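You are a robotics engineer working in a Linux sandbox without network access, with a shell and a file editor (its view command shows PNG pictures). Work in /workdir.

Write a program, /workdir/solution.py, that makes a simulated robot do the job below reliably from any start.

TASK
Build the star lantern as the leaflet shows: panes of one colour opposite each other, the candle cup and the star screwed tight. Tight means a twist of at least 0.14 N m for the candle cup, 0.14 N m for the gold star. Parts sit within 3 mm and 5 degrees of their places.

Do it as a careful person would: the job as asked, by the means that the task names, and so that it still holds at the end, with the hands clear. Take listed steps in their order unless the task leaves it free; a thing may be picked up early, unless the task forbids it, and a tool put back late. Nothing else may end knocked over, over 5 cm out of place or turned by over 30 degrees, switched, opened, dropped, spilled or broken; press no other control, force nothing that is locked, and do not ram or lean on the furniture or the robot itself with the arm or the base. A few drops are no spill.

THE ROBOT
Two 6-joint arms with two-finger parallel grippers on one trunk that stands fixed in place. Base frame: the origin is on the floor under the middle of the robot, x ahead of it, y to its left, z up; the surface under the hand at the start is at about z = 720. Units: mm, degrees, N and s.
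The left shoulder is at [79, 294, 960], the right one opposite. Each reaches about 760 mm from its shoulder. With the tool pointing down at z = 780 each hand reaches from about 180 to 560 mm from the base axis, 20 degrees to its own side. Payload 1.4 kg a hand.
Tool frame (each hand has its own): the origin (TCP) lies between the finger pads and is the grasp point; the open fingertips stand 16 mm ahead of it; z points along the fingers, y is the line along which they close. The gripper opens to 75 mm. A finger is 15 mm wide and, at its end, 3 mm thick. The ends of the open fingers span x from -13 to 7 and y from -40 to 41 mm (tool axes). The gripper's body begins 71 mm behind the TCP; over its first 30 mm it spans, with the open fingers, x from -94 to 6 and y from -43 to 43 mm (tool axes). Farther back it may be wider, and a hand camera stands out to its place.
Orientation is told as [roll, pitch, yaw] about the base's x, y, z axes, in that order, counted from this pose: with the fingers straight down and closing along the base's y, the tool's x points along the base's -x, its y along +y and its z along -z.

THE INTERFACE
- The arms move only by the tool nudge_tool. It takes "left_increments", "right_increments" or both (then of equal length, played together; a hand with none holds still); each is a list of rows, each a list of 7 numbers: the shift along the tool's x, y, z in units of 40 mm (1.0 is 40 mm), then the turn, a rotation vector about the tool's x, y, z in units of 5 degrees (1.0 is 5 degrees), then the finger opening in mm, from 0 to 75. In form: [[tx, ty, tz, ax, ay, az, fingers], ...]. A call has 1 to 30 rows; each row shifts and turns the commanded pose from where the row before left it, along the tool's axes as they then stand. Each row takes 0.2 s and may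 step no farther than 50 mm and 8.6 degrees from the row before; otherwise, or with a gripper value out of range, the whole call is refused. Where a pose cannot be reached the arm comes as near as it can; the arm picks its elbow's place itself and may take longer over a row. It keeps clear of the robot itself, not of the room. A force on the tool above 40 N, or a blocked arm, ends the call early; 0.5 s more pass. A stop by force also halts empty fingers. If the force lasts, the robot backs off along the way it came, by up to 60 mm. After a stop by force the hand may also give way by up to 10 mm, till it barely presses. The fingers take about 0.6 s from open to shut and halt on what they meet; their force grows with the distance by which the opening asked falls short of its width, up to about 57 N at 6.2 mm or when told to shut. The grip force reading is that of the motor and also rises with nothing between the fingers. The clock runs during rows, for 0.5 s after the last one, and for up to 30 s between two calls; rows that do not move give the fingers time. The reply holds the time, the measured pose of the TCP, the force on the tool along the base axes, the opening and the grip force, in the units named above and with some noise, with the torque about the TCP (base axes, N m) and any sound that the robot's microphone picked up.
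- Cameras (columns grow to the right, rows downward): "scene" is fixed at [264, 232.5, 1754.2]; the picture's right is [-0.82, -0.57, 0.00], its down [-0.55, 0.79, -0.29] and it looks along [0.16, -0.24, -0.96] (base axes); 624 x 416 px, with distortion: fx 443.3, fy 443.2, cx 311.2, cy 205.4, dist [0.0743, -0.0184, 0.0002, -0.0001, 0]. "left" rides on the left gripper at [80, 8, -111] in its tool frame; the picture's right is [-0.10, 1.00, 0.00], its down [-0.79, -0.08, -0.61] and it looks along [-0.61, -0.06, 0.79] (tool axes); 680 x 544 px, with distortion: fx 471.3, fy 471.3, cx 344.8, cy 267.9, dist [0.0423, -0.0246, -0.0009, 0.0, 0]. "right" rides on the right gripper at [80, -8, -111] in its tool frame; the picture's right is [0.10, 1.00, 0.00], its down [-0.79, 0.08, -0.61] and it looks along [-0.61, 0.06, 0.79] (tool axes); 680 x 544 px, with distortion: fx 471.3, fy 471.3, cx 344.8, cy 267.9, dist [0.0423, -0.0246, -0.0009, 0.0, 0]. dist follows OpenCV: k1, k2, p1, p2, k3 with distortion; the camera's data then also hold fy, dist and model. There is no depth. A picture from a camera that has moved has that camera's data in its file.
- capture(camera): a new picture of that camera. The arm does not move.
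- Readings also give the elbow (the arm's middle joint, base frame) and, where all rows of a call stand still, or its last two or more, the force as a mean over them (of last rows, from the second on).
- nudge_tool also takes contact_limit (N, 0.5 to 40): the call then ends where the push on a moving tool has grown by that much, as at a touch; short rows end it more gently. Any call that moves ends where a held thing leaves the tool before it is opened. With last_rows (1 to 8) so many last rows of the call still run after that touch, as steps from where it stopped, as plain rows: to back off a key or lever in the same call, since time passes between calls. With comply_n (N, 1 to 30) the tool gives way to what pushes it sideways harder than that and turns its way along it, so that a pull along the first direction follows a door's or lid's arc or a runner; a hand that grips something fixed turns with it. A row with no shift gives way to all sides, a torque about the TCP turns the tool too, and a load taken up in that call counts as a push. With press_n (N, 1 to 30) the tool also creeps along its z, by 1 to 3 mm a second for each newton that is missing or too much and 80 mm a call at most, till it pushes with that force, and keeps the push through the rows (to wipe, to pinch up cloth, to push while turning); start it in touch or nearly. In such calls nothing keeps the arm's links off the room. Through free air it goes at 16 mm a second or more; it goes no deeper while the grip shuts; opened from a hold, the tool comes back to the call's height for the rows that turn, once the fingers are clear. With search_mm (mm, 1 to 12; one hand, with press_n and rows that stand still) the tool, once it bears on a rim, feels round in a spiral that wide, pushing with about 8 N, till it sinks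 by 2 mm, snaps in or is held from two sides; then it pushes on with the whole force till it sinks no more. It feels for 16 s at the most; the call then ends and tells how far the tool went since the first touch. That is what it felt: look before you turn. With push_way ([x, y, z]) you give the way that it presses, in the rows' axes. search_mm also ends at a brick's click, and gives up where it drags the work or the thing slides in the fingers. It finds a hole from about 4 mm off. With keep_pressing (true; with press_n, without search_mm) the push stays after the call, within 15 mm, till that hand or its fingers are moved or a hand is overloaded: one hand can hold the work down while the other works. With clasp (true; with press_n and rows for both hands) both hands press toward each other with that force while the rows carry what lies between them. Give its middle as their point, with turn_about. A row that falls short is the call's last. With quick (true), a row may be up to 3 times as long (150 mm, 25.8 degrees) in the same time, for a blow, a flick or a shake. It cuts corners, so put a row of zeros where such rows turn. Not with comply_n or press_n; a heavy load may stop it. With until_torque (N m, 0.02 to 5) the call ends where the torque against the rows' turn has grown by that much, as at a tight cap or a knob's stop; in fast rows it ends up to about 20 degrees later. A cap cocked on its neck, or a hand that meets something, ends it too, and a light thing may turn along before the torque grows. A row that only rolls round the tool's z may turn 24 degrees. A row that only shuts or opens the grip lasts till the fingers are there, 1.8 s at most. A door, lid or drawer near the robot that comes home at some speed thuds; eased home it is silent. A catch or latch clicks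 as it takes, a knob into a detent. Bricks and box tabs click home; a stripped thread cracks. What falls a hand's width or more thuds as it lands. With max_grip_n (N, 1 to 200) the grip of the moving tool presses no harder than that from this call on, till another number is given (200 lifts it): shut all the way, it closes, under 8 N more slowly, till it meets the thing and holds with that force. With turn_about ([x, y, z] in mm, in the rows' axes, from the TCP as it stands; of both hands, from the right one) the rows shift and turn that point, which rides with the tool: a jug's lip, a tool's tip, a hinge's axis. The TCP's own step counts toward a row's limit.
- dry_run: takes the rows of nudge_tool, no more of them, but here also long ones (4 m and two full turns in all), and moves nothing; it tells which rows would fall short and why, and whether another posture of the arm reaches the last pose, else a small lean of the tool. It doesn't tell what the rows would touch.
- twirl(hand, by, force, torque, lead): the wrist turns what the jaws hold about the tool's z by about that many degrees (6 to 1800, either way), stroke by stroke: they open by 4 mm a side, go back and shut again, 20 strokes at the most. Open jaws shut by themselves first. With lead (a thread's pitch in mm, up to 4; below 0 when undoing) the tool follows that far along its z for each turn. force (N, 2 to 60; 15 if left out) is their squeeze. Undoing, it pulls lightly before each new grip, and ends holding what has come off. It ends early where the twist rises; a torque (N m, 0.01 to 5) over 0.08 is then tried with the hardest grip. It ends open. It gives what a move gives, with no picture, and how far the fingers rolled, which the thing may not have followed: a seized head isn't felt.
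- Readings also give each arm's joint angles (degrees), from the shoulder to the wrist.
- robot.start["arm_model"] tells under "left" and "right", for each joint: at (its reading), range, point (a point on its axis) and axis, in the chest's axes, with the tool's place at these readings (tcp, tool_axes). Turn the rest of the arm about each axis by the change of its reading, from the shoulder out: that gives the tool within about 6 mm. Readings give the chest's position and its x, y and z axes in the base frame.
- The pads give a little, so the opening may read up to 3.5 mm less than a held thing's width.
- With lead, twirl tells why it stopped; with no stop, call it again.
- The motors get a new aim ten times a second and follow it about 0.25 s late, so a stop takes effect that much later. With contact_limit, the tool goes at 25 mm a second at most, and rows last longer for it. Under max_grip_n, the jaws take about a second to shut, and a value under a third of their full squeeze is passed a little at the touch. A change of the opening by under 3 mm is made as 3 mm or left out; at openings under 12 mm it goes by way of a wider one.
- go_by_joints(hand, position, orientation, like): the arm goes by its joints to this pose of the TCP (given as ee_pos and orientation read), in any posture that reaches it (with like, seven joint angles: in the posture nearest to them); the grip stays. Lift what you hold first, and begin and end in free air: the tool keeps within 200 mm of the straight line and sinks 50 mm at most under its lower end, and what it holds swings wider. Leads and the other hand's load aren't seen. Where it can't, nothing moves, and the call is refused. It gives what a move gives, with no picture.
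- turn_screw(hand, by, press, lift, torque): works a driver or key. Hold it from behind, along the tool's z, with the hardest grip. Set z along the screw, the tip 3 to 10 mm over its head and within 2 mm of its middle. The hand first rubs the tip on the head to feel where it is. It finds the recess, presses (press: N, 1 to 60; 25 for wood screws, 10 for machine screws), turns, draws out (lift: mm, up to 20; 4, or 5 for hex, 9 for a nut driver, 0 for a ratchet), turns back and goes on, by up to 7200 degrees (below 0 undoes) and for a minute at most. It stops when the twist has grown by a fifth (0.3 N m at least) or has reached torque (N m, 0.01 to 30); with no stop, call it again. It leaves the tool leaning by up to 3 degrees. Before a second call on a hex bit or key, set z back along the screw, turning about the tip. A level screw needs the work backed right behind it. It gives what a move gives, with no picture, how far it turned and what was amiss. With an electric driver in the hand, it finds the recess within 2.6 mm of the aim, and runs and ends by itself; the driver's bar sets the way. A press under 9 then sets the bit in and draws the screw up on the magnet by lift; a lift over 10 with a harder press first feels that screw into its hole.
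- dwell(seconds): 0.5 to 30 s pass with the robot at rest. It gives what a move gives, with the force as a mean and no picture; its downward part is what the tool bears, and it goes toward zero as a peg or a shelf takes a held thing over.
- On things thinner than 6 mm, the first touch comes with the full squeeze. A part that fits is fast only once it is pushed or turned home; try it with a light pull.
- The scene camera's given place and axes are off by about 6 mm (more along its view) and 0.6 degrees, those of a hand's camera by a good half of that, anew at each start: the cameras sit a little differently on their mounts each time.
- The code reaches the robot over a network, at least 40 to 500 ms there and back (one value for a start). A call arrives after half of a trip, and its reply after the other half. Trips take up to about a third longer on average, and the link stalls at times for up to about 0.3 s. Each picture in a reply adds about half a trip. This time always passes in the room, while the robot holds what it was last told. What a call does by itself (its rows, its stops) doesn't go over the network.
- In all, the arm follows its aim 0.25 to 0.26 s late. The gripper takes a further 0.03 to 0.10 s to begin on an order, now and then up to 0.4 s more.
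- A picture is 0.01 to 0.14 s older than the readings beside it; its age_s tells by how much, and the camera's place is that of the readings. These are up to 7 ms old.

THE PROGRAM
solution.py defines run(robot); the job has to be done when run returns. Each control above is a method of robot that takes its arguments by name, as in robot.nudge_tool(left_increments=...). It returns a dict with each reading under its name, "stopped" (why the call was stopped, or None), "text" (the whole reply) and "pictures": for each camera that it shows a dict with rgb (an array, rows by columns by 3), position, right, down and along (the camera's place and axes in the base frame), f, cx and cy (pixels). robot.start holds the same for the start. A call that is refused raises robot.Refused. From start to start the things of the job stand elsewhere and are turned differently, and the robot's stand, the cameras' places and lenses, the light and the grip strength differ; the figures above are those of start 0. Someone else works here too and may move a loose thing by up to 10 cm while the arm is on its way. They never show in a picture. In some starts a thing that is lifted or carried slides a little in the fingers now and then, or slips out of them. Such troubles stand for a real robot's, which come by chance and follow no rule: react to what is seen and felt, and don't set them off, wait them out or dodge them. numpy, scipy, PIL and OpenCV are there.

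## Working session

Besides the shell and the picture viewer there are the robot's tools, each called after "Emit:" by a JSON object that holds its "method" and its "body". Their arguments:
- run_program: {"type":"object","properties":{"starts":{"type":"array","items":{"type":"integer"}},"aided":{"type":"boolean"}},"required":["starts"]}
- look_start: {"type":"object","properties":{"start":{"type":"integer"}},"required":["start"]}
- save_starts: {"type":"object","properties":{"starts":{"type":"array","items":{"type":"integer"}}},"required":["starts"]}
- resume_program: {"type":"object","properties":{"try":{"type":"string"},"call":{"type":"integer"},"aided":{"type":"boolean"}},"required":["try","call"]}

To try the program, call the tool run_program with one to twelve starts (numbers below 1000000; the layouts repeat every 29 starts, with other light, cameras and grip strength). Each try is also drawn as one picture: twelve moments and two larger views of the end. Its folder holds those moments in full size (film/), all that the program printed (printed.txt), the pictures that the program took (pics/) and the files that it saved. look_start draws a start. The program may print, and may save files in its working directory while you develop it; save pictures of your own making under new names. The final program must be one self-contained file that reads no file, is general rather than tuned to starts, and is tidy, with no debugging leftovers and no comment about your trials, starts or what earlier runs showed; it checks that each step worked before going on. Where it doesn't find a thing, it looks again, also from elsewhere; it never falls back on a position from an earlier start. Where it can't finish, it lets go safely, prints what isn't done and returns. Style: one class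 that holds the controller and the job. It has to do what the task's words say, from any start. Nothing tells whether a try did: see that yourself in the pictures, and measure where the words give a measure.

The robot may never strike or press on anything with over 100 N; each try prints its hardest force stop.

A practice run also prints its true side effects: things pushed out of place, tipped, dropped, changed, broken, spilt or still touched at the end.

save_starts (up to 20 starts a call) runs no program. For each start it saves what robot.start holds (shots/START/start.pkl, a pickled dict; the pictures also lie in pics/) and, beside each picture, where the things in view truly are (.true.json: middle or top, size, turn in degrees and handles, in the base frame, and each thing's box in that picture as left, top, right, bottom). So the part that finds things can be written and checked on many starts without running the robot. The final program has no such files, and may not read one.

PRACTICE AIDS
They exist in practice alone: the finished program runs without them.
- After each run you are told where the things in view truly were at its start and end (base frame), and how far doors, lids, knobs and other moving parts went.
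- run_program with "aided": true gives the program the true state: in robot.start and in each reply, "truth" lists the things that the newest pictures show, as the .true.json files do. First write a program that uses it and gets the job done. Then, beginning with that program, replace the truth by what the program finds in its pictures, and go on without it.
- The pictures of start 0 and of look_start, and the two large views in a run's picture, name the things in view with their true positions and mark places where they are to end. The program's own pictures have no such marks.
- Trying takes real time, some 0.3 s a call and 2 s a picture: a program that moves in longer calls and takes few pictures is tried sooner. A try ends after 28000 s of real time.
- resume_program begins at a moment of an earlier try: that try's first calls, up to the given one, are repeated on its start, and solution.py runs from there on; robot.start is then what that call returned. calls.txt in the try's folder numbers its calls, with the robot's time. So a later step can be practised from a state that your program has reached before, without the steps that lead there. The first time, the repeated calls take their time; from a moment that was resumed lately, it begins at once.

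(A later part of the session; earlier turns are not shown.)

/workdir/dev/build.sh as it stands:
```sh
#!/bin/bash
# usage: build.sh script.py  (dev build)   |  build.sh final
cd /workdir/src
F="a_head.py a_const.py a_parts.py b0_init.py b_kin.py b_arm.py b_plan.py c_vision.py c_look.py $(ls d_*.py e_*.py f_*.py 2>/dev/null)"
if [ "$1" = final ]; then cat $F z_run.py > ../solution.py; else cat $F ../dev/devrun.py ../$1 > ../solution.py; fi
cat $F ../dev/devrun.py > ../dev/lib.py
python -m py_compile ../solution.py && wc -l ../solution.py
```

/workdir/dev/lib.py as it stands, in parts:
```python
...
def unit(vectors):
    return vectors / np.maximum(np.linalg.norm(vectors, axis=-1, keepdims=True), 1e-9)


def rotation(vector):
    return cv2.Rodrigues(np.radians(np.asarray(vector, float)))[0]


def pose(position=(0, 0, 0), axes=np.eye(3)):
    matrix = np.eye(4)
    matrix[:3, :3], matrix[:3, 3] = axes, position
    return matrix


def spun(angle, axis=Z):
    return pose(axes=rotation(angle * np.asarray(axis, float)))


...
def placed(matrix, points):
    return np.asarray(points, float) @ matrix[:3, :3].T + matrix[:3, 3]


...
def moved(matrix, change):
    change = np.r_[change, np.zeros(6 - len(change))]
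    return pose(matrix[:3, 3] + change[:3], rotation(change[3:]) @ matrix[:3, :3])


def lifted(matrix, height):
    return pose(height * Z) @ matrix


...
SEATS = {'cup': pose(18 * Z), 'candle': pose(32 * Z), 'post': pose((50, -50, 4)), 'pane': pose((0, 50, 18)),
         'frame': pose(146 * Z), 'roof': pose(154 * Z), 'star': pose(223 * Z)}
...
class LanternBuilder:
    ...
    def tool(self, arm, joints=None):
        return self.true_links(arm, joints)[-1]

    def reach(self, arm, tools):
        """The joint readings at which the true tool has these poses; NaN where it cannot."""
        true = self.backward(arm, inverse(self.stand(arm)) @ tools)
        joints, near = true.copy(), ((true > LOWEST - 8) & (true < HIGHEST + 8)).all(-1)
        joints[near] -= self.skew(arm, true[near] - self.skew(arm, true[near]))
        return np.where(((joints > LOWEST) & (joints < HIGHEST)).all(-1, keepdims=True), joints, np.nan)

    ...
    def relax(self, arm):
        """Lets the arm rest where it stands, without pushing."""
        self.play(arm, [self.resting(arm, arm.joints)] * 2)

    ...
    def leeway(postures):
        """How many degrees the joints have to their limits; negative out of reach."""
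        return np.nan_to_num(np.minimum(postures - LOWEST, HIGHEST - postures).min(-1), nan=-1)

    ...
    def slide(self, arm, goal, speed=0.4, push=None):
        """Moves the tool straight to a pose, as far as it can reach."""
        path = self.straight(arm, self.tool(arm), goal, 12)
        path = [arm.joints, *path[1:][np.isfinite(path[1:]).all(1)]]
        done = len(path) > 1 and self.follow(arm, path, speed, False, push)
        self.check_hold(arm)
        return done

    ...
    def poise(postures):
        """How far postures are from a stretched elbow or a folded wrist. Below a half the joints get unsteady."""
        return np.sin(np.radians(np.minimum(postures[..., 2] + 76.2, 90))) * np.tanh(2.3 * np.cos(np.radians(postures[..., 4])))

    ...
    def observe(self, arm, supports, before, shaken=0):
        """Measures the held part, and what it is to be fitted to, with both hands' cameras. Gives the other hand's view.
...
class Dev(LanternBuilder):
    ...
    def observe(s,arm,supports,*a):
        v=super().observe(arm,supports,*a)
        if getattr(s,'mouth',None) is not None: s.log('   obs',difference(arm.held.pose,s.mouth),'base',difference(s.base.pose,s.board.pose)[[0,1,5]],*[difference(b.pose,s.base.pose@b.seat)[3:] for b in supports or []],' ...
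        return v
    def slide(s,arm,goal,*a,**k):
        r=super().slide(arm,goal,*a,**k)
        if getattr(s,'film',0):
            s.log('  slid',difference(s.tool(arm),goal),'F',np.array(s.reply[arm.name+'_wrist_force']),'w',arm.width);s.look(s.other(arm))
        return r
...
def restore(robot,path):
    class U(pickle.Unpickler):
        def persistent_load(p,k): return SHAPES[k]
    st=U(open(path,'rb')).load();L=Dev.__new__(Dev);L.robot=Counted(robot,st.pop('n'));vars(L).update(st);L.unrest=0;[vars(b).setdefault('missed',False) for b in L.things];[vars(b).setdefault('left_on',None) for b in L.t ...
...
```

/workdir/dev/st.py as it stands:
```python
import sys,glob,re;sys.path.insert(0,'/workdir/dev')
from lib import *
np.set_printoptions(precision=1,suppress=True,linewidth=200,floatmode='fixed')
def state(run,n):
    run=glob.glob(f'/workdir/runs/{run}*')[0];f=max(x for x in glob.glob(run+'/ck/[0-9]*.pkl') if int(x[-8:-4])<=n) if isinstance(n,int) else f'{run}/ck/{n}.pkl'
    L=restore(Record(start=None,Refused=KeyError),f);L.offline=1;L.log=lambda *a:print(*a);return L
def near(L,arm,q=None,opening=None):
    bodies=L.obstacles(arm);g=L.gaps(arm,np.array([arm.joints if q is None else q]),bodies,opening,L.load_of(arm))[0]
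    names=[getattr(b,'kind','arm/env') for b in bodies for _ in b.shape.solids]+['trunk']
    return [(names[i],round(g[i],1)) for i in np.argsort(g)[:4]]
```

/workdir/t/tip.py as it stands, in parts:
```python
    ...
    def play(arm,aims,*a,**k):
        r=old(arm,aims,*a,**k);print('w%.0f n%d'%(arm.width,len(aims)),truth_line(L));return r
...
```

```bash
cd /workdir; grep -n "^\[7[6-9][0-9] " runs/038_start141/log.txt | cut -c1-260 | head -40; echo; cat runs/040_start141/log.txt | cut -c1-260; sed -n 770,790p runs/038_start141/calls.txt | cut -c1-200; tail -12 runs/040_start141/calls.txt | cut -c1-200
```

```text
458:[760 1684s]   trim False 8 [ 1.12  1.36 -0.7  -0.02  0.28 -0.27] -> [ 0.71  1.15  5.95  0.06 -0.08 -0.25]
459:[761 1684s] look left sure 0.6 728 chg [ 0.08 -0.33  0.09 -0.04 -0.1  -0.09] cpu 0.5
460:[761 1684s]   measure pane 0.84 156 chg [ 0.22  0.23 -0.6   0.13 -0.1   0.05] vague 1.09 true [ 0.1  0.2 -1.2] t36 y90.0
461:[761 1684s]    obs [ 0.23 -0.34 -1.    0.08 -0.3   0.19] base [-0.32  0.34 -0.22] [-0.   -0.13 -0.41] [-0.05 -0.34 -0.81] sc [(0.75, 71), (0.67, 77), (0.72, 142)]
462:[761 1684s]   line 5.62 [ 1.04 -0.02 -1.    0.07 -0.31  0.02]
463:[764 1689s]   trim True 2 [-0.64  0.2   6.72  0.06 -0.11 -0.02] -> [ 0.   -0.18 -0.84 -0.36 -0.1   0.26]
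464:[765 1689s] look left sure 0.61 738 chg [-1.05 -1.02 -0.25  0.03 -0.2  -0.01] cpu 0.4
465:[765 1689s]   measure pane 0.84 165 chg [-0.23  0.03 -0.51  0.13 -0.05 -0.  ] vague 1.07 true [ 0.   0.1 -0.7] t36 y90.0
466:[765 1689s]    obs [ 0.16  0.23  6.57  0.51 -0.3  -0.31] base [-0.38  0.32 -0.22] [-0.02  0.17 -0.29] [-0.04  0.07 -0.83] sc [(0.77, 74), (0.62, 88), (0.78, 142)]
467:[765 1689s]   line 5.62 [-0.71  0.24  6.58  0.5  -0.31 -0.22]
468:[768 1694s]   trim True 2 [ 1.4  -0.02 -1.14 -0.33 -0.15  0.2 ] -> [-0.03  0.03 -2.07 -0.16  0.43 -0.03]
469:[769 1694s] look left sure 0.7 739 chg [-1.09 -0.62 -0.14  0.02 -0.16 -0.01] cpu 0.4
470:[769 1694s]   measure pane 0.86 166 chg [-0.15 -0.   -0.33  0.13 -0.1   0.03] vague 0.99 true [ 0.   0.2 -0.7] t37 y90.0
471:[769 1694s]    obs [ 0.82  0.17  7.93  0.33 -0.93  0.04] base [-0.39  0.33 -0.24] [ 0.06  0.17 -0.32] [-0.05  0.07 -0.83] sc [(0.78, 74), (0.66, 87), (0.77, 142)]
472:[769 1694s]   line 5.62 [ 0.81  0.26  7.93  0.33 -0.94  0.03]
473:[770 1698s]   off SWUNG1 [ 0.17 -0.01 -3.04  0.07 -0.19  0.03] F [-5.4 -1.2  0.9] aim-q [ 0.    2.32 -0.    0.15 -0.   -0.01] w 1.9
474:[771 1698s] look left sure 0.63 728 chg [-0.03 -0.01  0.27 -0.02 -0.05 -0.06] cpu 0.4
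475:[771 1698s]   measure pane 0.83 154 chg [ 0.64 -0.58  0.22  0.02 -0.18  0.06] vague 1.89 true [-0.4  0.8  0.5] t36 y90.0
476:[771 1698s]    obs [ 0.79 -0.54 -2.65  0.1  -0.37  0.09] base [-0.39  0.37 -0.23] [ 0.   -0.16 -0.38] [-0.07 -0.26 -0.38] sc [(0.78, 72), (0.63, 76), (0.69, 142)]
477:[771 1698s]   off IN True [ 0.79 -0.54 -2.65  0.1  -0.37  0.09] F [-5.4 -1.2  0.9] aim-q [ 0.    2.32 -0.    0.15 -0.   -0.01] w 1.9
478:[774 1710s]   watch left True [-310.92   99.56   46.46] head cpu 1.1
479:[775 1710s] look left sure 0.67 1074 chg [ 0.64  0.85  2.56 -0.01 -0.17 -0.45] cpu 0.7
480:[775 1710s]   measure pane 0.71 134 chg [ 0.76  0.42  0.84 -0.32 -0.11 -0.35] vague 2.63 true [-1.3 -0.3 -0.1] t37 y90.0
481:[775 1710s]    obs [ 2.58  0.05 -2.01 -0.3  -0.31 -0.13] base [-0.16 -0.04 -0.44] [-0.29  0.21 -0.87] [-0.19 -0.12  0.19] sc [(0.63, 126), (0.82, 236), (0.85, 177)]
482:[775 1710s]   measure post 0.81 236 chg [ 0.07  0.   -0.1  -0.39  0.07 -0.23] vague 0.43 true [-0.4 -0.   0.1] t0 y-92.0
483:[775 1710s]   measure post 0.85 176 chg [-0.01  0.16 -0.22 -0.11 -0.09  0.04] vague 0.38 true [-0.9  0.2  0.1] t180 y90.0
484:[775 1710s] GROOVED True [0.67, 0.85]
485:[784 1732s] look left fair 0.49 1074 chg [-0.29  0.36  0.63 -0.18 -0.03  0.04] cpu 0.8
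486:[784 1732s] SLID 0.32 True
487:[785 1732s] look left sure 0.52 1014 chg [-0.19  0.36  0.78 -0.17 -0.01  0.03] cpu 0.7
488:[786 1732s] look right UNSURE 0.34 114 chg [0. 0. 0. 0. 0. 0.] cpu 0.5
489:[786 1732s]   measure pane 0.5 69 chg [ 0.38 -0.1   0.69  0.23  0.43 -3.89] vague 7.74 true [ 1.6 -1.1  2.7] t6 y88.0
490:[786 1732s]   sits False 0.5 69 [(0.24, 146), (0.26, 261)]
491:[789 1743s]   watch right True [-221.67 -246.68  204.3 ]  cpu 0.4
492:[790 1743s] look right fair 0.5 687 chg [-0.45  2.78  0.51  0.13  0.08 -0.14] cpu 0.6
493:[790 1743s]   measure pane 0.32 30 chg [ 0.09  0.    0.5  -0.07  0.08  1.01] vague 19.07 true [ 2.3 -1.3  2.9] t6 y88.0
494:[790 1743s]   sits False 0.32 30 [(0.17, 159), (0.28, 110)]
495:[792 1753s]   watch left True [-277.93  178.27  206.04]  cpu 1.0
496:[793 1753s] look left fair 0.5 750 chg [-0.63 -4.62 -1.11  0.25  0.25 -0.09] cpu 0.7
497:[793 1753s]   measure pane 0.27 38 chg [ 0.12 -0.    0.77 -0.02  0.15  0.21] vague 19.91 true [ 2.9 -1.3  2.6] t6 y88.0

[775 1710s] look left sure 0.67 1073 chg [ 0.61  0.81  2.57 -0.01 -0.17 -0.44] cpu 0.6
[775 1710s]   measure pane 0.71 135 chg [ 0.76  0.47  0.85 -0.29 -0.11 -0.32] vague 2.6 true [-1.3 -0.3 -0.2] t37 y90.0
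[775 1710s]    obs [ 2.58  0.1  -1.99 -0.26 -0.31 -0.1 ] base [-0.19 -0.03 -0.44] [-0.19 -0.14  0.24] [-0.31  0.2  -0.91] sc [(0.64, 126), (0.85, 176), (0.82, 236)]
770 1698.1 s nudge_tool
771 1698.4 s capture
772 1701.4 s go_by_joints
773 1705.7 s nudge_tool
774 1709.9 s nudge_tool
775 1710.2 s capture
776 1713.5 s nudge_tool
777 1715.8 s nudge_tool
778 1718.6 s nudge_tool
779 1722.0 s nudge_tool
780 1725.4 s nudge_tool
781 1728.4 s nudge_tool
782 1729.8 s nudge_tool
783 1732.0 s nudge_tool
784 1732.4 s capture
785 1733.9 s capture
786 1735.0 s capture
787 1737.4 s go_by_joints
788 1741.8 s nudge_tool
789 1743.0 s nudge_tool
790 1743.2 s capture
773 1705.7 s nudge_tool
774 1709.9 s nudge_tool
775 1710.2 s capture
776 1712.4 s nudge_tool
777 1714.7 s nudge_tool
778 1717.5 s nudge_tool
779 1721.0 s nudge_tool
780 1724.4 s nudge_tool
781 1727.3 s nudge_tool
782 1728.8 s nudge_tool
783 1731.0 s nudge_tool
784 1731.3 s capture
```

```bash
cd /workdir; cat tmp/a3b.py; python tmp/a3b.py 2>&1 | cut -c1-250 | head -60; pip list 2>/dev/null | head -30
```

```text
exec(open('/workdir/dev/st.py').read())
for run in sorted(glob.glob('/workdir/runs/038*')):
    log=open(run+'/log.txt').read();part=log[log.index('STEP 8'):];part=part[:part.index('SEAT pane')]
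    plan=re.findall(r'PLAN pane.*',part)[-1];n=int(re.findall(r'\[(\d+) \d+s\] GROOVED True',part)[-1])
    true=re.findall(r'measure pane.*true (.*)',part)[-1]
    L=state(os.path.basename(run),n+7);  # first capture after tip-up
    L=state(os.path.basename(run),n);arm=[a for a in L.arms if a.held][0];pane=arm.held;P=[p for p in plays(run) if n<=p['n']<n+8 and p['arm']==arm.name]
    print(run[-3:],plan[16:70],'|',true)
    foot=pane.pose[:3,3];out=-unit(pane.pose[:3,2]*(1,1,0));tool=L.tool(arm);side=-np.sign(tool[:3,1]@out);al=pane.pose[:3,0]
    print('    lean %.1f'%np.degrees(np.arccos(pane.pose[2,2])),'q',arm.joints,'tool z',tool[:3,2].round(2))
    s=''
    for p in P:
        t=L.tool(arm,p['q1']);tips=placed(t,[(x,side*p['w']/2,14) for x in (8.5,-3)])-foot;k=(tips@out).argmax()
        s+=' [w%.0f ang%.0f al%.0f z%.0f]'%(p['w'],np.degrees(np.arctan2(-tips[k]@out-1.5,tips[k][2])),tips[k]@al,tips[k][2])
    print('   ',s);print('    qend',P[-2]['q1'])
    print('    F',[np.round(p['F']).astype(int).tolist() for p in P])
    print('    yaw',[round(difference(L.tool(arm,p['q1']),tool)[5]) for p in P], re.findall(r'off IN True (.*?)\]',part)[-1], re.findall(r'obs (.*?)\]',part)[-1])
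120 4.0 grip [  0.   0. 110.] tilt 60 berth h128 lean28 cp | [0.2 0.9 0.1] t0 y89.0
    lean 28.1 q [  9.6  39.9 -19.3 -64.9  55.6  73.1] tool z [ 0.2  0.9 -0.4]
     [w2 ang26 al8 z88] [w14 ang25 al8 z84] [w24 ang20 al6 z84] [w36 ang14 al4 z80] [w48 ang5 al2 z79] [w51 ang-1 al-1 z77] [w51 ang-1 al-1 z77] [w51 ang-1 al-1 z96]
    qend [  9.6  46.4 -27.9 -74.9  44.4  57.6]
    F [[-1, 1, 0], [0, 0, -1], [-2, 0, -1], [-4, 0, -2], [4, 0, 0], [6, 0, 1], [5, 1, 0], [-2, 0, -2]]
    yaw [0, -1, -4, -8, -12, -15, -15, -15] [-0.26  0.2  -4.31  0.54  0.25  0.35 [ 1.78  1.37 -2.84  0.24  0.21  0.06
121 3.59 grip [-15.   0. 110.] tilt 60 berth h128 lean28 c | [ 51.5  -3.2 -53.9] t119 y91.0
    lean 28.4 q [ 13.8  43.5 -24.6 -64.6  52.0  69.9] tool z [ 0.2  0.9 -0.5]
     [w2 ang27 al-9 z84] [w14 ang26 al-9 z81] [w24 ang21 al-7 z79] [w36 ang14 al-6 z78] [w48 ang6 al-5 z75] [w51 ang-1 al-3 z74] [w51 ang-1 al-4 z74] [w51 ang-1 al-4 z95]
    qend [ 16.2  49.2 -32.3 -75.7  33.4  50.1]
    F [[2, 0, 1], [2, 0, 0], [-4, -1, -2], [-1, -1, -1], [-4, -1, -1], [2, 0, -1], [1, 1, 0], [-7, -2, -2]]
    yaw [0, -2, -6, -11, -17, -21, -21, -21] [ 0.06  0.72 -3.37 -0.59 -0.37  0.35 [ 2.04  2.13 -3.51 -0.31 -0.66  0.1 
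123 4.0 grip [  0.   0. 110.] tilt 60 berth h128 lean28 cp | [0.3 0.8 0.6] t0 y89.0
    lean 27.8 q [ 15.3  39.7 -18.2 -73.4  51.0  62.5] tool z [ 0.2  0.9 -0.4]
     [w2 ang27 al4 z87] [w14 ang25 al4 z86] [w24 ang20 al2 z84] [w36 ang14 al0 z79] [w48 ang6 al-2 z78] [w51 ang-1 al-5 z74] [w51 ang-1 al-5 z74] [w51 ang0 al-5 z92]
    qend [ 15.0  47.5 -29.6 -78.8  39.0  49.9]
    F [[6, 1, 2], [2, 1, 1], [5, 1, 1], [3, 0, 0], [1, 0, 0], [4, 1, 0], [5, 1, 2], [-4, -1, -2]]
    yaw [0, -2, -4, -8, -12, -15, -15, -15] [ 0.56  1.61 -2.39 -0.11  0.28 -0.03 [ 1.99 -0.03 -3.37  0.13 -0.02 -0.44
125 3.52 grip [ 15.   0. 102.] tilt 55 berth h128 lean12 c | [-0.3 -1.5 -0.3] t0 y89.0
    lean 12.0 q [ 26.4  40.2 -27.7 -52.7  39.8  50.0] tool z [ 0.1  0.8 -0.6]
     [w2 ang10 al17 z89] [w14 ang11 al14 z85] [w24 ang7 al10 z83] [w36 ang5 al5 z77] [w48 ang1 al-0 z77] [w51 ang-0 al-6 z72] [w51 ang-0 al-6 z72] [w51 ang-0 al-6 z91]
    qend [ 23.2  42.6 -28.5 -57.8  35.9  44.1]
    F [[3, 2, 1], [-4, -1, -2], [6, 2, 1], [-1, 0, -2], [9, 3, 2], [-4, -1, -2], [-5, -1, -2], [2, 1, 1]]
    yaw [0, -1, -3, -5, -7, -9, -9, -9] [-0.61 -0.66 -6.62 -0.69  0.07  0.4  [-0.16 -1.19 -7.75 -0.63  0.29 -0.1 
126 2.94 grip [-15.   0. 118.] tilt 50 berth h128 lean36 c | [ 0.2  1.1 -0. ] t0 y89.0
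    lean 36.7 q [ 11.1  46.9 -30.7 -60.4  42.2  79.6] tool z [ 0.4  0.8 -0.5]
     [w2 ang35 al-10 z82] [w14 ang34 al-11 z79] [w24 ang28 al-15 z78] [w36 ang18 al-18 z78] [w48 ang10 al-21 z75] [w51 ang0 al-15 z81] [w51 ang0 al-15 z81] [w51 ang0 al-15 z99]
    qend [ 16.1  58.4 -50.5 -64.6   5.8  50.2]
    F [[-4, -1, -1], [-6, -2, -3], [5, 1, 0], [-2, 0, -1], [-5, -2, -2], [1, 0, -1], [0, 0, 0], [-6, -3, -2]]
    yaw [0, -4, -12, -22, -32, -39, -39, -40] [ 2.39 -0.07 -1.57  0.1  -0.14 -0.28 [ 5.06  0.78 -0.76  0.22 -0.46 -0.52
128 3.72 grip [-15.   0. 110.] tilt 60 berth h128 lean28 c | [-0.6 -2.2  0.9] t0 y90.0
    lean 27.9 q [ 13.9  42.6 -22.7 -66.9  51.7  68.1] tool z [ 0.2  0.9 -0.4]
     [w2 ang27 al-9 z83] [w14 ang26 al-10 z81] [w24 ang21 al-9 z79] [w36 ang12 al-5 z81] [w48 ang5 al-5 z78] [w51 ang-0 al-4 z77] [w51 ang-1 al-4 z77] [w51 ang-1 al-4 z97]
    qend [ 15.8  49.1 -32.7 -75.6  35.9  50.9]
    F [[2, 2, 1], [2, 1, 0], [-1, 0, -2], [7, 2, 2], [0, 0, -1], [8, 2, 2], [7, 1, 1], [-8, -2, -2]]
    yaw [0, -2, -5, -10, -14, -18, -18, -18] [ 0.68  0.51 -3.63 -0.37  0.24 -0.21 [ 1.22  0.42 -2.52 -0.33 -0.28 -0.47
130 3.96 grip [  0.   0. 110.] tilt 55 berth h128 lean24 c | [ 0.5 -0.1  0.5] t0 y89.0
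    lean 23.6 q [ 22.4  39.8 -22.1 -63.3  43.5  59.7] tool z [ 0.2  0.8 -0.5]
     [w2 ang23 al5 z89] [w14 ang23 al5 z86] [w24 ang16 al5 z85] [w36 ang12 al2 z80] [w48 ang4 al1 z78] [w51 ang0 al-2 z71] [w51 ang0 al-2 z71] [w51 ang-0 al-2 z93]
    qend [ 21.7  47.3 -31.9 -67.5  32.8  48.5]
    F [[1, 1, 1], [-4, -1, -2], [3, 1, 0], [0, 0, 0], [4, 2, 1], [2, 1, 0], [2, 0, -1], [-2, -1, -2]]
    yaw [0, -1, -4, -8, -12, -15, -15, -15] [-0.64 -0.43 -4.08 -0.2   0.54  0.05 [ 1.56  0.38 -4.31 -0.45 -0.01 -0.11
133 4.0 grip [  0.   0. 110.] tilt 60 berth h128 lean28 cp | [ 0.1 -0.   0.3] t0 y89.0
    lean 28.6 q [ 11.1  39.3 -18.4 -66.0  51.2  76.4] tool z [ 0.2  0.9 -0.5]
     [w2 ang27 al6 z83] [w14 ang27 al5 z79] [w24 ang20 al4 z79] [w36 ang14 al2 z76] [w48 ang5 al0 z75] [w51 ang-1 al-2 z76] [w51 ang-1 al-2 z76] [w51 ang-1 al-2 z95]
    qend [ 10.7  48.3 -33.2 -69.4  42.7  64.3]
    F [[-2, 0, -1], [-1, 0, 0], [3, 0, 0], [6, 1, 2], [7, 1, 1], [7, 1, 2], [6, 1, 1], [3, 0, 0]]
    yaw [0, -1, -4, -6, -9, -12, -12, -12] [ 0.21 -1.43 -3.84 -0.14 -0.28  0.22 [ 1.96 -0.92 -3.3  -0.33 -0.34 -0.04
141 2.67 grip [-15.   0. 118.] tilt 60 berth h128 lean36 c | [ 3.5 -2.8  2.8] t6 y88.0
    lean 36.7 q [ 17.6  49.1 -30.3 -74.5  50.6  71.0] tool z [ 0.3  0.9 -0.4]
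     [w2 ang36 al-5 z85] [w14 ang33 al-7 z85] [w24 ang29 al-11 z79] [w36 ang19 al-15 z80] [w48 ang10 al-19 z76] [w51 ang1 al-22 z75] [w51 ang1 al-23 z75] [w51 ang0 al-22 z96]
    qend [ 22.0  56.6 -42.3 -81.7  12.3  46.8]
    F [[2, 0, 1], [7, 2, 1], [-1, 0, -1], [3, 1, 0], [-4, -3, 0], [1, 1, 1], [1, 1, 1], [-8, -3, -2]]
    yaw [0, -4, -12, -21, -31, -39, -39, -39] [ 0.79 -0.54 -2.65  0.1  -0.37  0.09 [ 2.58  0.05 -2.01 -0.3  -0.31 -0.13
142 3.88 grip [  0.   0. 110.] tilt 45 berth h128 lean28 c | [0.7 0.9 0.4] t0 y90.0
    lean 28.3 q [  8.8  39.4 -25.0 -50.4  39.7  82.1] tool z [ 0.3  0.7 -0.6]
     [w2 ang27 al5 z82] [w14 ang25 al3 z80] [w24 ang19 al4 z80] [w36 ang13 al1 z78] [w48 ang5 al-1 z77] [w51 ang-2 al6 z83] [w51 ang-2 al6 z83] [w51 ang-3 al7 z103]
    qend [ 11.2  46.3 -35.5 -59.7  19.9  57.1]
    F [[0, -1, 0], [-1, -1, -1], [3, 0, 1], [-6, 0, -2], [1, 0, -1], [4, 1, 1], [4, 1, 0], [0, 0, 0]]
    yaw [0, -3, -8, -15, -21, -27, -27, -27] [ 0.29 -1.42 -3.26 -0.03 -0.05  0.17 [ 2.77 -0.82 -3.39 -0.22 -0.03  0.01
```

```bash
cd /workdir; cat > t/tip0.py <<'E'
def truth_line(L):
    th=L.robot.last_truth;th=th.get('things',th) if isinstance(th,dict) else th
    out=[]
    for t in th:
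        c=np.array(t['centre'])-L.B
        if abs(c[1])<90 and -40<c[0]<160 and (('post' in t['name'] and c[0]>20) or 'pane' in t['name']): out.append((t['name'][-4:],round(c[1]),f"{c.round().astype(int).tolist()} t{t.get('tilt')} y{t.get('yaw'):.0f}".replace(', ',',')))
    return '|'.join(o[2] for o in sorted(out))
def tip_up(self,arm,stages=((14, 0.1), (24, 0.3), (36, 0.55), (48, 0.8), (50, 1)),speed=0.3,height=78,inw=2,shifts=(-20,-10,0,10,20)):
        pane, tool, arm.held = arm.held, self.tool(arm), None
        self.relax(arm)
        inward = unit(pane.pose[:3, 2] * (1, 1, 0))
        side = np.sign(tool[:3, 1] @ inward)
        tip, ways = placed(tool, (3, 1.5 * side, 14)), list(itertools.product(range(-45, 46, 3), shifts))
        travel = pane.pose[:3, 3] + inw * inward + height * Z - tip
        sweeps = np.array([[pose(tip + share * (travel + shift * pane.pose[:3, 0]), rotation(share * yaw * Z) @ tool[:3, :3])
                            @ pose((-3, -side * opening / 2, -14)) for opening, share in stages] for yaw, shift in ways])
        postures = self.reach(arm, sweeps)
        merits = np.nan_to_num(self.poise(postures)).clip(0, 0.65) + self.leeway(postures).clip(-1, 8) / 20
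        k=(merits.min(1) - np.abs(ways).sum(1) / 250).argmax();print('way',ways[k],merits.min(1)[k].round(2),end=' ')
        last=None
        for (arm.opening, share), goal in zip(stages, sweeps[k]):
            self.slide(arm, goal, speed if share>0.7 else 0.3)
            line=truth_line(self)
            if line!=last and share>0.7: print(share,line)
            last=line
        self.play(arm, [arm.aimed] * 3)
        self.slide(arm, lifted(self.tool(arm), 20))
def run(robot):
    L=restore(robot,f'/workdir/runs/038_start141/ck/0774.pkl');L.limit=1e9;L.keep=lambda *a,**k:0;L.check=lambda *a,**k:0
    arm=L.arms[1];seat=spun(-90)@SEATS['pane']
    posts=[post for post in L.posts if np.linalg.norm((post.seat-seat)[:2,3])<60]
    n=len([d for d in os.listdir('/workdir/runs') if d.endswith('start141')])
    v=dict(VARIANTS[n%len(VARIANTS)]);print(n,{k:x for k,x in v.items() if k!='stages'},len(v.get('stages',())))
    L.observe(arm,posts,None);rng=np.random.default_rng(n)
    arm.held.pose=moved(arm.held.pose,rng.normal(size=3)*0.8)
    tip_up(L,arm,**v)
    print('END',truth_line(L))
E
cat > t/v.py <<'E'
FINE=((14, 0.1), (24, 0.3), (36, 0.55), (48, 0.8),*[(50,s) for s in (0.85,0.88,0.91,0.94,0.97,1)])
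VARIANTS=[dict(stages=FINE),dict(),dict(shifts=(0,))]
E
cat t/v.py t/tip0.py > t/tip.py; dev/build.sh t/tip.py
```

```text
2448 ../solution.py
```

Emit:
{"method": "resume_program", "body": {"try": "038_start141", "call": 774, "aided": true}}

```text
start 141: the program ran to its end; ended at 1731 s after 9 calls; force stops 0; side effects: none; picture: runs/041_start141/film.png
truly, at the start (base frame, mm): short candle middle [461.0, -100.0, 765.0], turned -13.0 degrees; grooved post middle [530.0, 210.0, 807.0], turned -90.0 degrees; grooved post middle [530.0, 270.0, 807.0], turned -90.0 degrees; grooved post middle [530.0, 330.0, 807.0], turned -90.0 degrees; grooved post middle [530.0, 390.0, 807.0], turned -90.0 degrees; red pane middle [540.0, -217.0, 793.0], turned 0.0 degrees; green pane middle [540.0, -269.0, 793.0], turned 0.0 degrees; red pane middle [540.0, -321.0, 793.0], turned 0.0 degrees; green pane middle [540.0, -373.0, 793.0], turned 0.0 degrees; top frame middle [728.0, 319.0, 738.0], turned -101.0 degrees; tin roof middle [692.0, -290.0, 768.0], turned 82.0 degrees; candle cup middle [538.0, 40.0, 744.0], turned 12.0 degrees; gold star middle [476.0, -53.0, 737.0], turned 14.0 degrees
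truly, at the end (base frame, mm): short candle middle [660.0, 11.0, 797.0], turned -12.0 degrees; grooved post middle [610.0, -40.0, 811.0], turned -179.0 degrees; grooved post middle [609.0, 60.0, 811.0], turned 90.0 degrees; grooved post middle [710.0, 60.0, 811.0], turned 91.0 degrees; grooved post middle [709.0, -40.0, 811.0], turned -90.0 degrees; red pane middle [710.0, 10.0, 811.0], turned 90.0 degrees; green pane middle [540.0, -270.0, 793.0], turned 0.0 degrees; red pane middle [540.0, -322.0, 793.0], turned 0.0 degrees; green pane middle [540.0, -374.0, 793.0], turned 0.0 degrees; top frame middle [728.0, 319.0, 738.0], turned -101.0 degrees; tin roof middle [692.0, -290.0, 768.0], turned 82.0 degrees; candle cup middle [659.0, 10.0, 762.0], turned -35.0 degrees; lantern board middle [615.0, 10.0, 734.0], turned -90.0 degrees; lantern base middle [659.0, 10.0, 742.0], turned -90.0 degrees; lantern leaflet middle [919.0, -64.0, 853.0], turned -88.0 degrees
4 {} 0
way (-39, -20) 0.95 0.8 [43,0,202] t15 y90|[54,-50,83] t4 y-90|[54,50,82] t176 y90
1 [50,0,82] t0 y90|[49,-50,82] t0 y-90|[50,50,82] t180 y91
END [50,0,82] t0 y90|[49,-50,82] t0 y-90|[50,50,82] t180 y91
```

Emit:
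{"method": "resume_program", "body": {"try": "038_start141", "call": 774, "aided": true}}

```text
start 141: the program ran to its end; ended at 1732 s after 9 calls; force stops 0; side effects: none; picture: runs/042_start141/film.png
truly, at the start (base frame, mm): short candle middle [461.0, -100.0, 765.0], turned -13.0 degrees; grooved post middle [530.0, 210.0, 807.0], turned -90.0 degrees; grooved post middle [530.0, 270.0, 807.0], turned -90.0 degrees; grooved post middle [530.0, 330.0, 807.0], turned -90.0 degrees; grooved post middle [530.0, 390.0, 807.0], turned -90.0 degrees; red pane middle [540.0, -217.0, 793.0], turned 0.0 degrees; green pane middle [540.0, -269.0, 793.0], turned 0.0 degrees; red pane middle [540.0, -321.0, 793.0], turned 0.0 degrees; green pane middle [540.0, -373.0, 793.0], turned 0.0 degrees; top frame middle [728.0, 319.0, 738.0], turned -101.0 degrees; tin roof middle [692.0, -290.0, 768.0], turned 82.0 degrees; candle cup middle [538.0, 40.0, 744.0], turned 12.0 degrees; gold star middle [476.0, -53.0, 737.0], turned 14.0 degrees
truly, at the end (base frame, mm): short candle middle [660.0, 11.0, 797.0], turned -12.0 degrees; grooved post middle [610.0, -40.0, 811.0], turned -179.0 degrees; grooved post middle [609.0, 60.0, 811.0], turned 90.0 degrees; grooved post middle [710.0, 60.0, 811.0], turned 90.0 degrees; grooved post middle [709.0, -40.0, 811.0], turned -90.0 degrees; red pane middle [710.0, 11.0, 811.0], turned 90.0 degrees; green pane middle [540.0, -270.0, 793.0], turned 0.0 degrees; red pane middle [540.0, -322.0, 793.0], turned 0.0 degrees; green pane middle [540.0, -374.0, 793.0], turned 0.0 degrees; top frame middle [728.0, 319.0, 738.0], turned -101.0 degrees; tin roof middle [692.0, -290.0, 768.0], turned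 82.0 degrees; candle cup middle [659.0, 10.0, 762.0], turned -35.0 degrees; lantern board middle [615.0, 10.0, 734.0], turned -90.0 degrees; lantern base middle [659.0, 10.0, 742.0], turned -90.0 degrees; lantern leaflet middle [919.0, -64.0, 853.0], turned -88.0 degrees
5 {'shifts': (0,)} 0
way (-39, 0) 0.86 0.8 [43,0,202] t15 y90|[54,-50,83] t4 y-90|[54,50,83] t176 y90
1 [50,1,82] t0 y90|[49,-50,82] t0 y-90|[50,50,82] t180 y90
END [50,1,82] t0 y90|[49,-50,82] t0 y-90|[50,50,82] t180 y90
```

Emit:
{"method": "resume_program", "body": {"try": "038_start141", "call": 774, "aided": true}}

```text
start 141: the program ran to its end; ended at 1740 s after 14 calls; force stops 0; side effects: none; picture: runs/043_start141/film.png
truly, at the start (base frame, mm): short candle middle [461.0, -100.0, 765.0], turned -13.0 degrees; grooved post middle [530.0, 210.0, 807.0], turned -90.0 degrees; grooved post middle [530.0, 270.0, 807.0], turned -90.0 degrees; grooved post middle [530.0, 330.0, 807.0], turned -90.0 degrees; grooved post middle [530.0, 390.0, 807.0], turned -90.0 degrees; red pane middle [540.0, -217.0, 793.0], turned 0.0 degrees; green pane middle [540.0, -269.0, 793.0], turned 0.0 degrees; red pane middle [540.0, -321.0, 793.0], turned 0.0 degrees; green pane middle [540.0, -373.0, 793.0], turned 0.0 degrees; top frame middle [728.0, 319.0, 738.0], turned -101.0 degrees; tin roof middle [692.0, -290.0, 768.0], turned 82.0 degrees; candle cup middle [538.0, 40.0, 744.0], turned 12.0 degrees; gold star middle [476.0, -53.0, 737.0], turned 14.0 degrees
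truly, at the end (base frame, mm): short candle middle [660.0, 11.0, 797.0], turned -12.0 degrees; grooved post middle [610.0, -40.0, 811.0], turned -179.0 degrees; grooved post middle [609.0, 60.0, 811.0], turned 90.0 degrees; grooved post middle [707.0, 66.0, 812.0], turned 89.0 degrees; grooved post middle [714.0, -46.0, 812.0], turned -90.0 degrees; red pane middle [709.0, 12.0, 816.0], turned 98.0 degrees; green pane middle [540.0, -270.0, 793.0], turned 0.0 degrees; red pane middle [540.0, -322.0, 793.0], turned 0.0 degrees; green pane middle [540.0, -374.0, 793.0], turned 0.0 degrees; top frame middle [728.0, 319.0, 738.0], turned -101.0 degrees; tin roof middle [692.0, -290.0, 768.0], turned 82.0 degrees; candle cup middle [659.0, 10.0, 762.0], turned -35.0 degrees; lantern board middle [615.0, 10.0, 734.0], turned -90.0 degrees; lantern base middle [659.0, 10.0, 742.0], turned -90.0 degrees; lantern leaflet middle [919.0, -64.0, 853.0], turned -88.0 degrees
6 {} 10
way (-39, -20) 0.94 0.8 [42,0,202] t16 y90|[54,-50,83] t4 y-90|[54,50,83] t176 y90
0.85 [49,2,87] t6 y98|[54,-56,83] t6 y-90|[47,56,83] t175 y89
END [49,2,87] t6 y98|[54,-56,83] t6 y-90|[47,56,83] t175 y89
```

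```bash
cd /workdir; cat > t/v.py <<'E'
ST=((14, 0.1), (26, 0.2), (38, 0.3), (50, 0.4), (50, 1))
VARIANTS=[dict(stages=ST,speed=2,inw=-3,shifts=(-20,))]
E
sed -i 's/if line!=last and share>0.7/if line!=last and share>0.35/' t/tip0.py
cat t/v.py t/tip0.py > t/tip.py; dev/build.sh t/tip.py
```

```text
2448 ../solution.py
```

Emit:
{"method": "resume_program", "body": {"try": "038_start141", "call": 774, "aided": true}}

```text
start 141: the program ran to its end; ended at 1727 s after 9 calls; force stops 0; side effects: none; picture: runs/044_start141/film.png
truly, at the start (base frame, mm): short candle middle [461.0, -100.0, 765.0], turned -13.0 degrees; grooved post middle [530.0, 210.0, 807.0], turned -90.0 degrees; grooved post middle [530.0, 270.0, 807.0], turned -90.0 degrees; grooved post middle [530.0, 330.0, 807.0], turned -90.0 degrees; grooved post middle [530.0, 390.0, 807.0], turned -90.0 degrees; red pane middle [540.0, -217.0, 793.0], turned 0.0 degrees; green pane middle [540.0, -269.0, 793.0], turned 0.0 degrees; red pane middle [540.0, -321.0, 793.0], turned 0.0 degrees; green pane middle [540.0, -373.0, 793.0], turned 0.0 degrees; top frame middle [728.0, 319.0, 738.0], turned -101.0 degrees; tin roof middle [692.0, -290.0, 768.0], turned 82.0 degrees; candle cup middle [538.0, 40.0, 744.0], turned 12.0 degrees; gold star middle [476.0, -53.0, 737.0], turned 14.0 degrees
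truly, at the end (base frame, mm): short candle middle [660.0, 11.0, 797.0], turned -12.0 degrees; grooved post middle [610.0, -40.0, 811.0], turned -179.0 degrees; grooved post middle [609.0, 60.0, 811.0], turned 90.0 degrees; grooved post middle [709.0, 60.0, 811.0], turned 89.0 degrees; grooved post middle [709.0, -40.0, 811.0], turned -90.0 degrees; red pane middle [709.0, 10.0, 811.0], turned 90.0 degrees; green pane middle [540.0, -270.0, 793.0], turned 0.0 degrees; red pane middle [540.0, -322.0, 793.0], turned 0.0 degrees; green pane middle [540.0, -374.0, 793.0], turned 0.0 degrees; top frame middle [728.0, 319.0, 738.0], turned -101.0 degrees; tin roof middle [692.0, -290.0, 768.0], turned 82.0 degrees; candle cup middle [659.0, 10.0, 762.0], turned -35.0 degrees; lantern board middle [615.0, 10.0, 734.0], turned -90.0 degrees; lantern base middle [659.0, 10.0, 742.0], turned -90.0 degrees; lantern leaflet middle [919.0, -64.0, 853.0], turned -88.0 degrees
7 {'speed': 2, 'inw': -3, 'shifts': (-20,)} 5
way (-39, -20) 0.89 0.4 [29,0,199] t30 y90|[54,-50,83] t4 y-90|[54,50,83] t176 y90
1 [49,0,82] t0 y90|[49,-50,82] t0 y-90|[49,50,82] t180 y89
END [49,0,82] t0 y90|[49,-50,82] t0 y-90|[49,50,82] t180 y89
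```

Emit:
{"method": "resume_program", "body": {"try": "038_start141", "call": 774, "aided": true}}

```text
start 141: the program ran to its end; ended at 1727 s after 9 calls; force stops 0; side effects: none; picture: runs/045_start141/film.png
truly, at the start (base frame, mm): short candle middle [461.0, -100.0, 765.0], turned -13.0 degrees; grooved post middle [530.0, 210.0, 807.0], turned -90.0 degrees; grooved post middle [530.0, 270.0, 807.0], turned -90.0 degrees; grooved post middle [530.0, 330.0, 807.0], turned -90.0 degrees; grooved post middle [530.0, 390.0, 807.0], turned -90.0 degrees; red pane middle [540.0, -217.0, 793.0], turned 0.0 degrees; green pane middle [540.0, -269.0, 793.0], turned 0.0 degrees; red pane middle [540.0, -321.0, 793.0], turned 0.0 degrees; green pane middle [540.0, -373.0, 793.0], turned 0.0 degrees; top frame middle [728.0, 319.0, 738.0], turned -101.0 degrees; tin roof middle [692.0, -290.0, 768.0], turned 82.0 degrees; candle cup middle [538.0, 40.0, 744.0], turned 12.0 degrees; gold star middle [476.0, -53.0, 737.0], turned 14.0 degrees
truly, at the end (base frame, mm): short candle middle [660.0, 11.0, 797.0], turned -12.0 degrees; grooved post middle [610.0, -40.0, 811.0], turned -179.0 degrees; grooved post middle [609.0, 60.0, 811.0], turned 90.0 degrees; grooved post middle [710.0, 60.0, 811.0], turned 91.0 degrees; grooved post middle [710.0, -40.0, 811.0], turned -90.0 degrees; red pane middle [710.0, 10.0, 811.0], turned 90.0 degrees; green pane middle [540.0, -270.0, 793.0], turned 0.0 degrees; red pane middle [540.0, -322.0, 793.0], turned 0.0 degrees; green pane middle [540.0, -374.0, 793.0], turned 0.0 degrees; top frame middle [728.0, 319.0, 738.0], turned -101.0 degrees; tin roof middle [692.0, -290.0, 768.0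], turned 82.0 degrees; candle cup middle [659.0, 10.0, 762.0], turned -35.0 degrees; lantern board middle [615.0, 10.0, 734.0], turned -90.0 degrees; lantern base middle [659.0, 10.0, 742.0], turned -90.0 degrees; lantern leaflet middle [919.0, -64.0, 853.0], turned -88.0 degrees
8 {'speed': 2, 'inw': -3, 'shifts': (-20,)} 5
way (-39, -20) 0.92 0.4 [28,0,199] t30 y90|[54,-50,83] t4 y-90|[54,50,83] t176 y90
1 [50,0,82] t0 y90|[50,-50,82] t0 y-90|[50,50,82] t180 y91
END [50,0,82] t0 y90|[50,-50,82] t0 y-90|[50,50,82] t180 y91
```

Emit:
{"method": "resume_program", "body": {"try": "038_start141", "call": 774, "aided": true}}

```text
start 141: the program ran to its end; ended at 1727 s after 9 calls; force stops 0; side effects: none; picture: runs/046_start141/film.png
truly, at the start (base frame, mm): short candle middle [461.0, -100.0, 765.0], turned -13.0 degrees; grooved post middle [530.0, 210.0, 807.0], turned -90.0 degrees; grooved post middle [530.0, 270.0, 807.0], turned -90.0 degrees; grooved post middle [530.0, 330.0, 807.0], turned -90.0 degrees; grooved post middle [530.0, 390.0, 807.0], turned -90.0 degrees; red pane middle [540.0, -217.0, 793.0], turned 0.0 degrees; green pane middle [540.0, -269.0, 793.0], turned 0.0 degrees; red pane middle [540.0, -321.0, 793.0], turned 0.0 degrees; green pane middle [540.0, -373.0, 793.0], turned 0.0 degrees; top frame middle [728.0, 319.0, 738.0], turned -101.0 degrees; tin roof middle [692.0, -290.0, 768.0], turned 82.0 degrees; candle cup middle [538.0, 40.0, 744.0], turned 12.0 degrees; gold star middle [476.0, -53.0, 737.0], turned 14.0 degrees
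truly, at the end (base frame, mm): short candle middle [660.0, 11.0, 797.0], turned -12.0 degrees; grooved post middle [610.0, -40.0, 811.0], turned -179.0 degrees; grooved post middle [609.0, 60.0, 811.0], turned 90.0 degrees; grooved post middle [709.0, 60.0, 811.0], turned 89.0 degrees; grooved post middle [709.0, -40.0, 811.0], turned -90.0 degrees; red pane middle [710.0, 11.0, 811.0], turned 90.0 degrees; green pane middle [540.0, -270.0, 793.0], turned 0.0 degrees; red pane middle [540.0, -322.0, 793.0], turned 0.0 degrees; green pane middle [540.0, -374.0, 793.0], turned 0.0 degrees; top frame middle [728.0, 319.0, 738.0], turned -101.0 degrees; tin roof middle [692.0, -290.0, 768.0], turned 82.0 degrees; candle cup middle [659.0, 10.0, 762.0], turned -35.0 degrees; lantern board middle [615.0, 10.0, 734.0], turned -90.0 degrees; lantern base middle [659.0, 10.0, 742.0], turned -90.0 degrees; lantern leaflet middle [919.0, -64.0, 853.0], turned -88.0 degrees
9 {'speed': 2, 'inw': -3, 'shifts': (-20,)} 5
way (-39, -20) 0.9 0.4 [28,0,198] t31 y90|[54,-50,83] t4 y-90|[54,50,83] t176 y90
1 [50,1,82] t0 y90|[50,-50,82] t0 y-90|[50,50,82] t180 y89
END [50,1,82] t0 y90|[49,-50,82] t0 y-90|[49,50,82] t180 y89
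```

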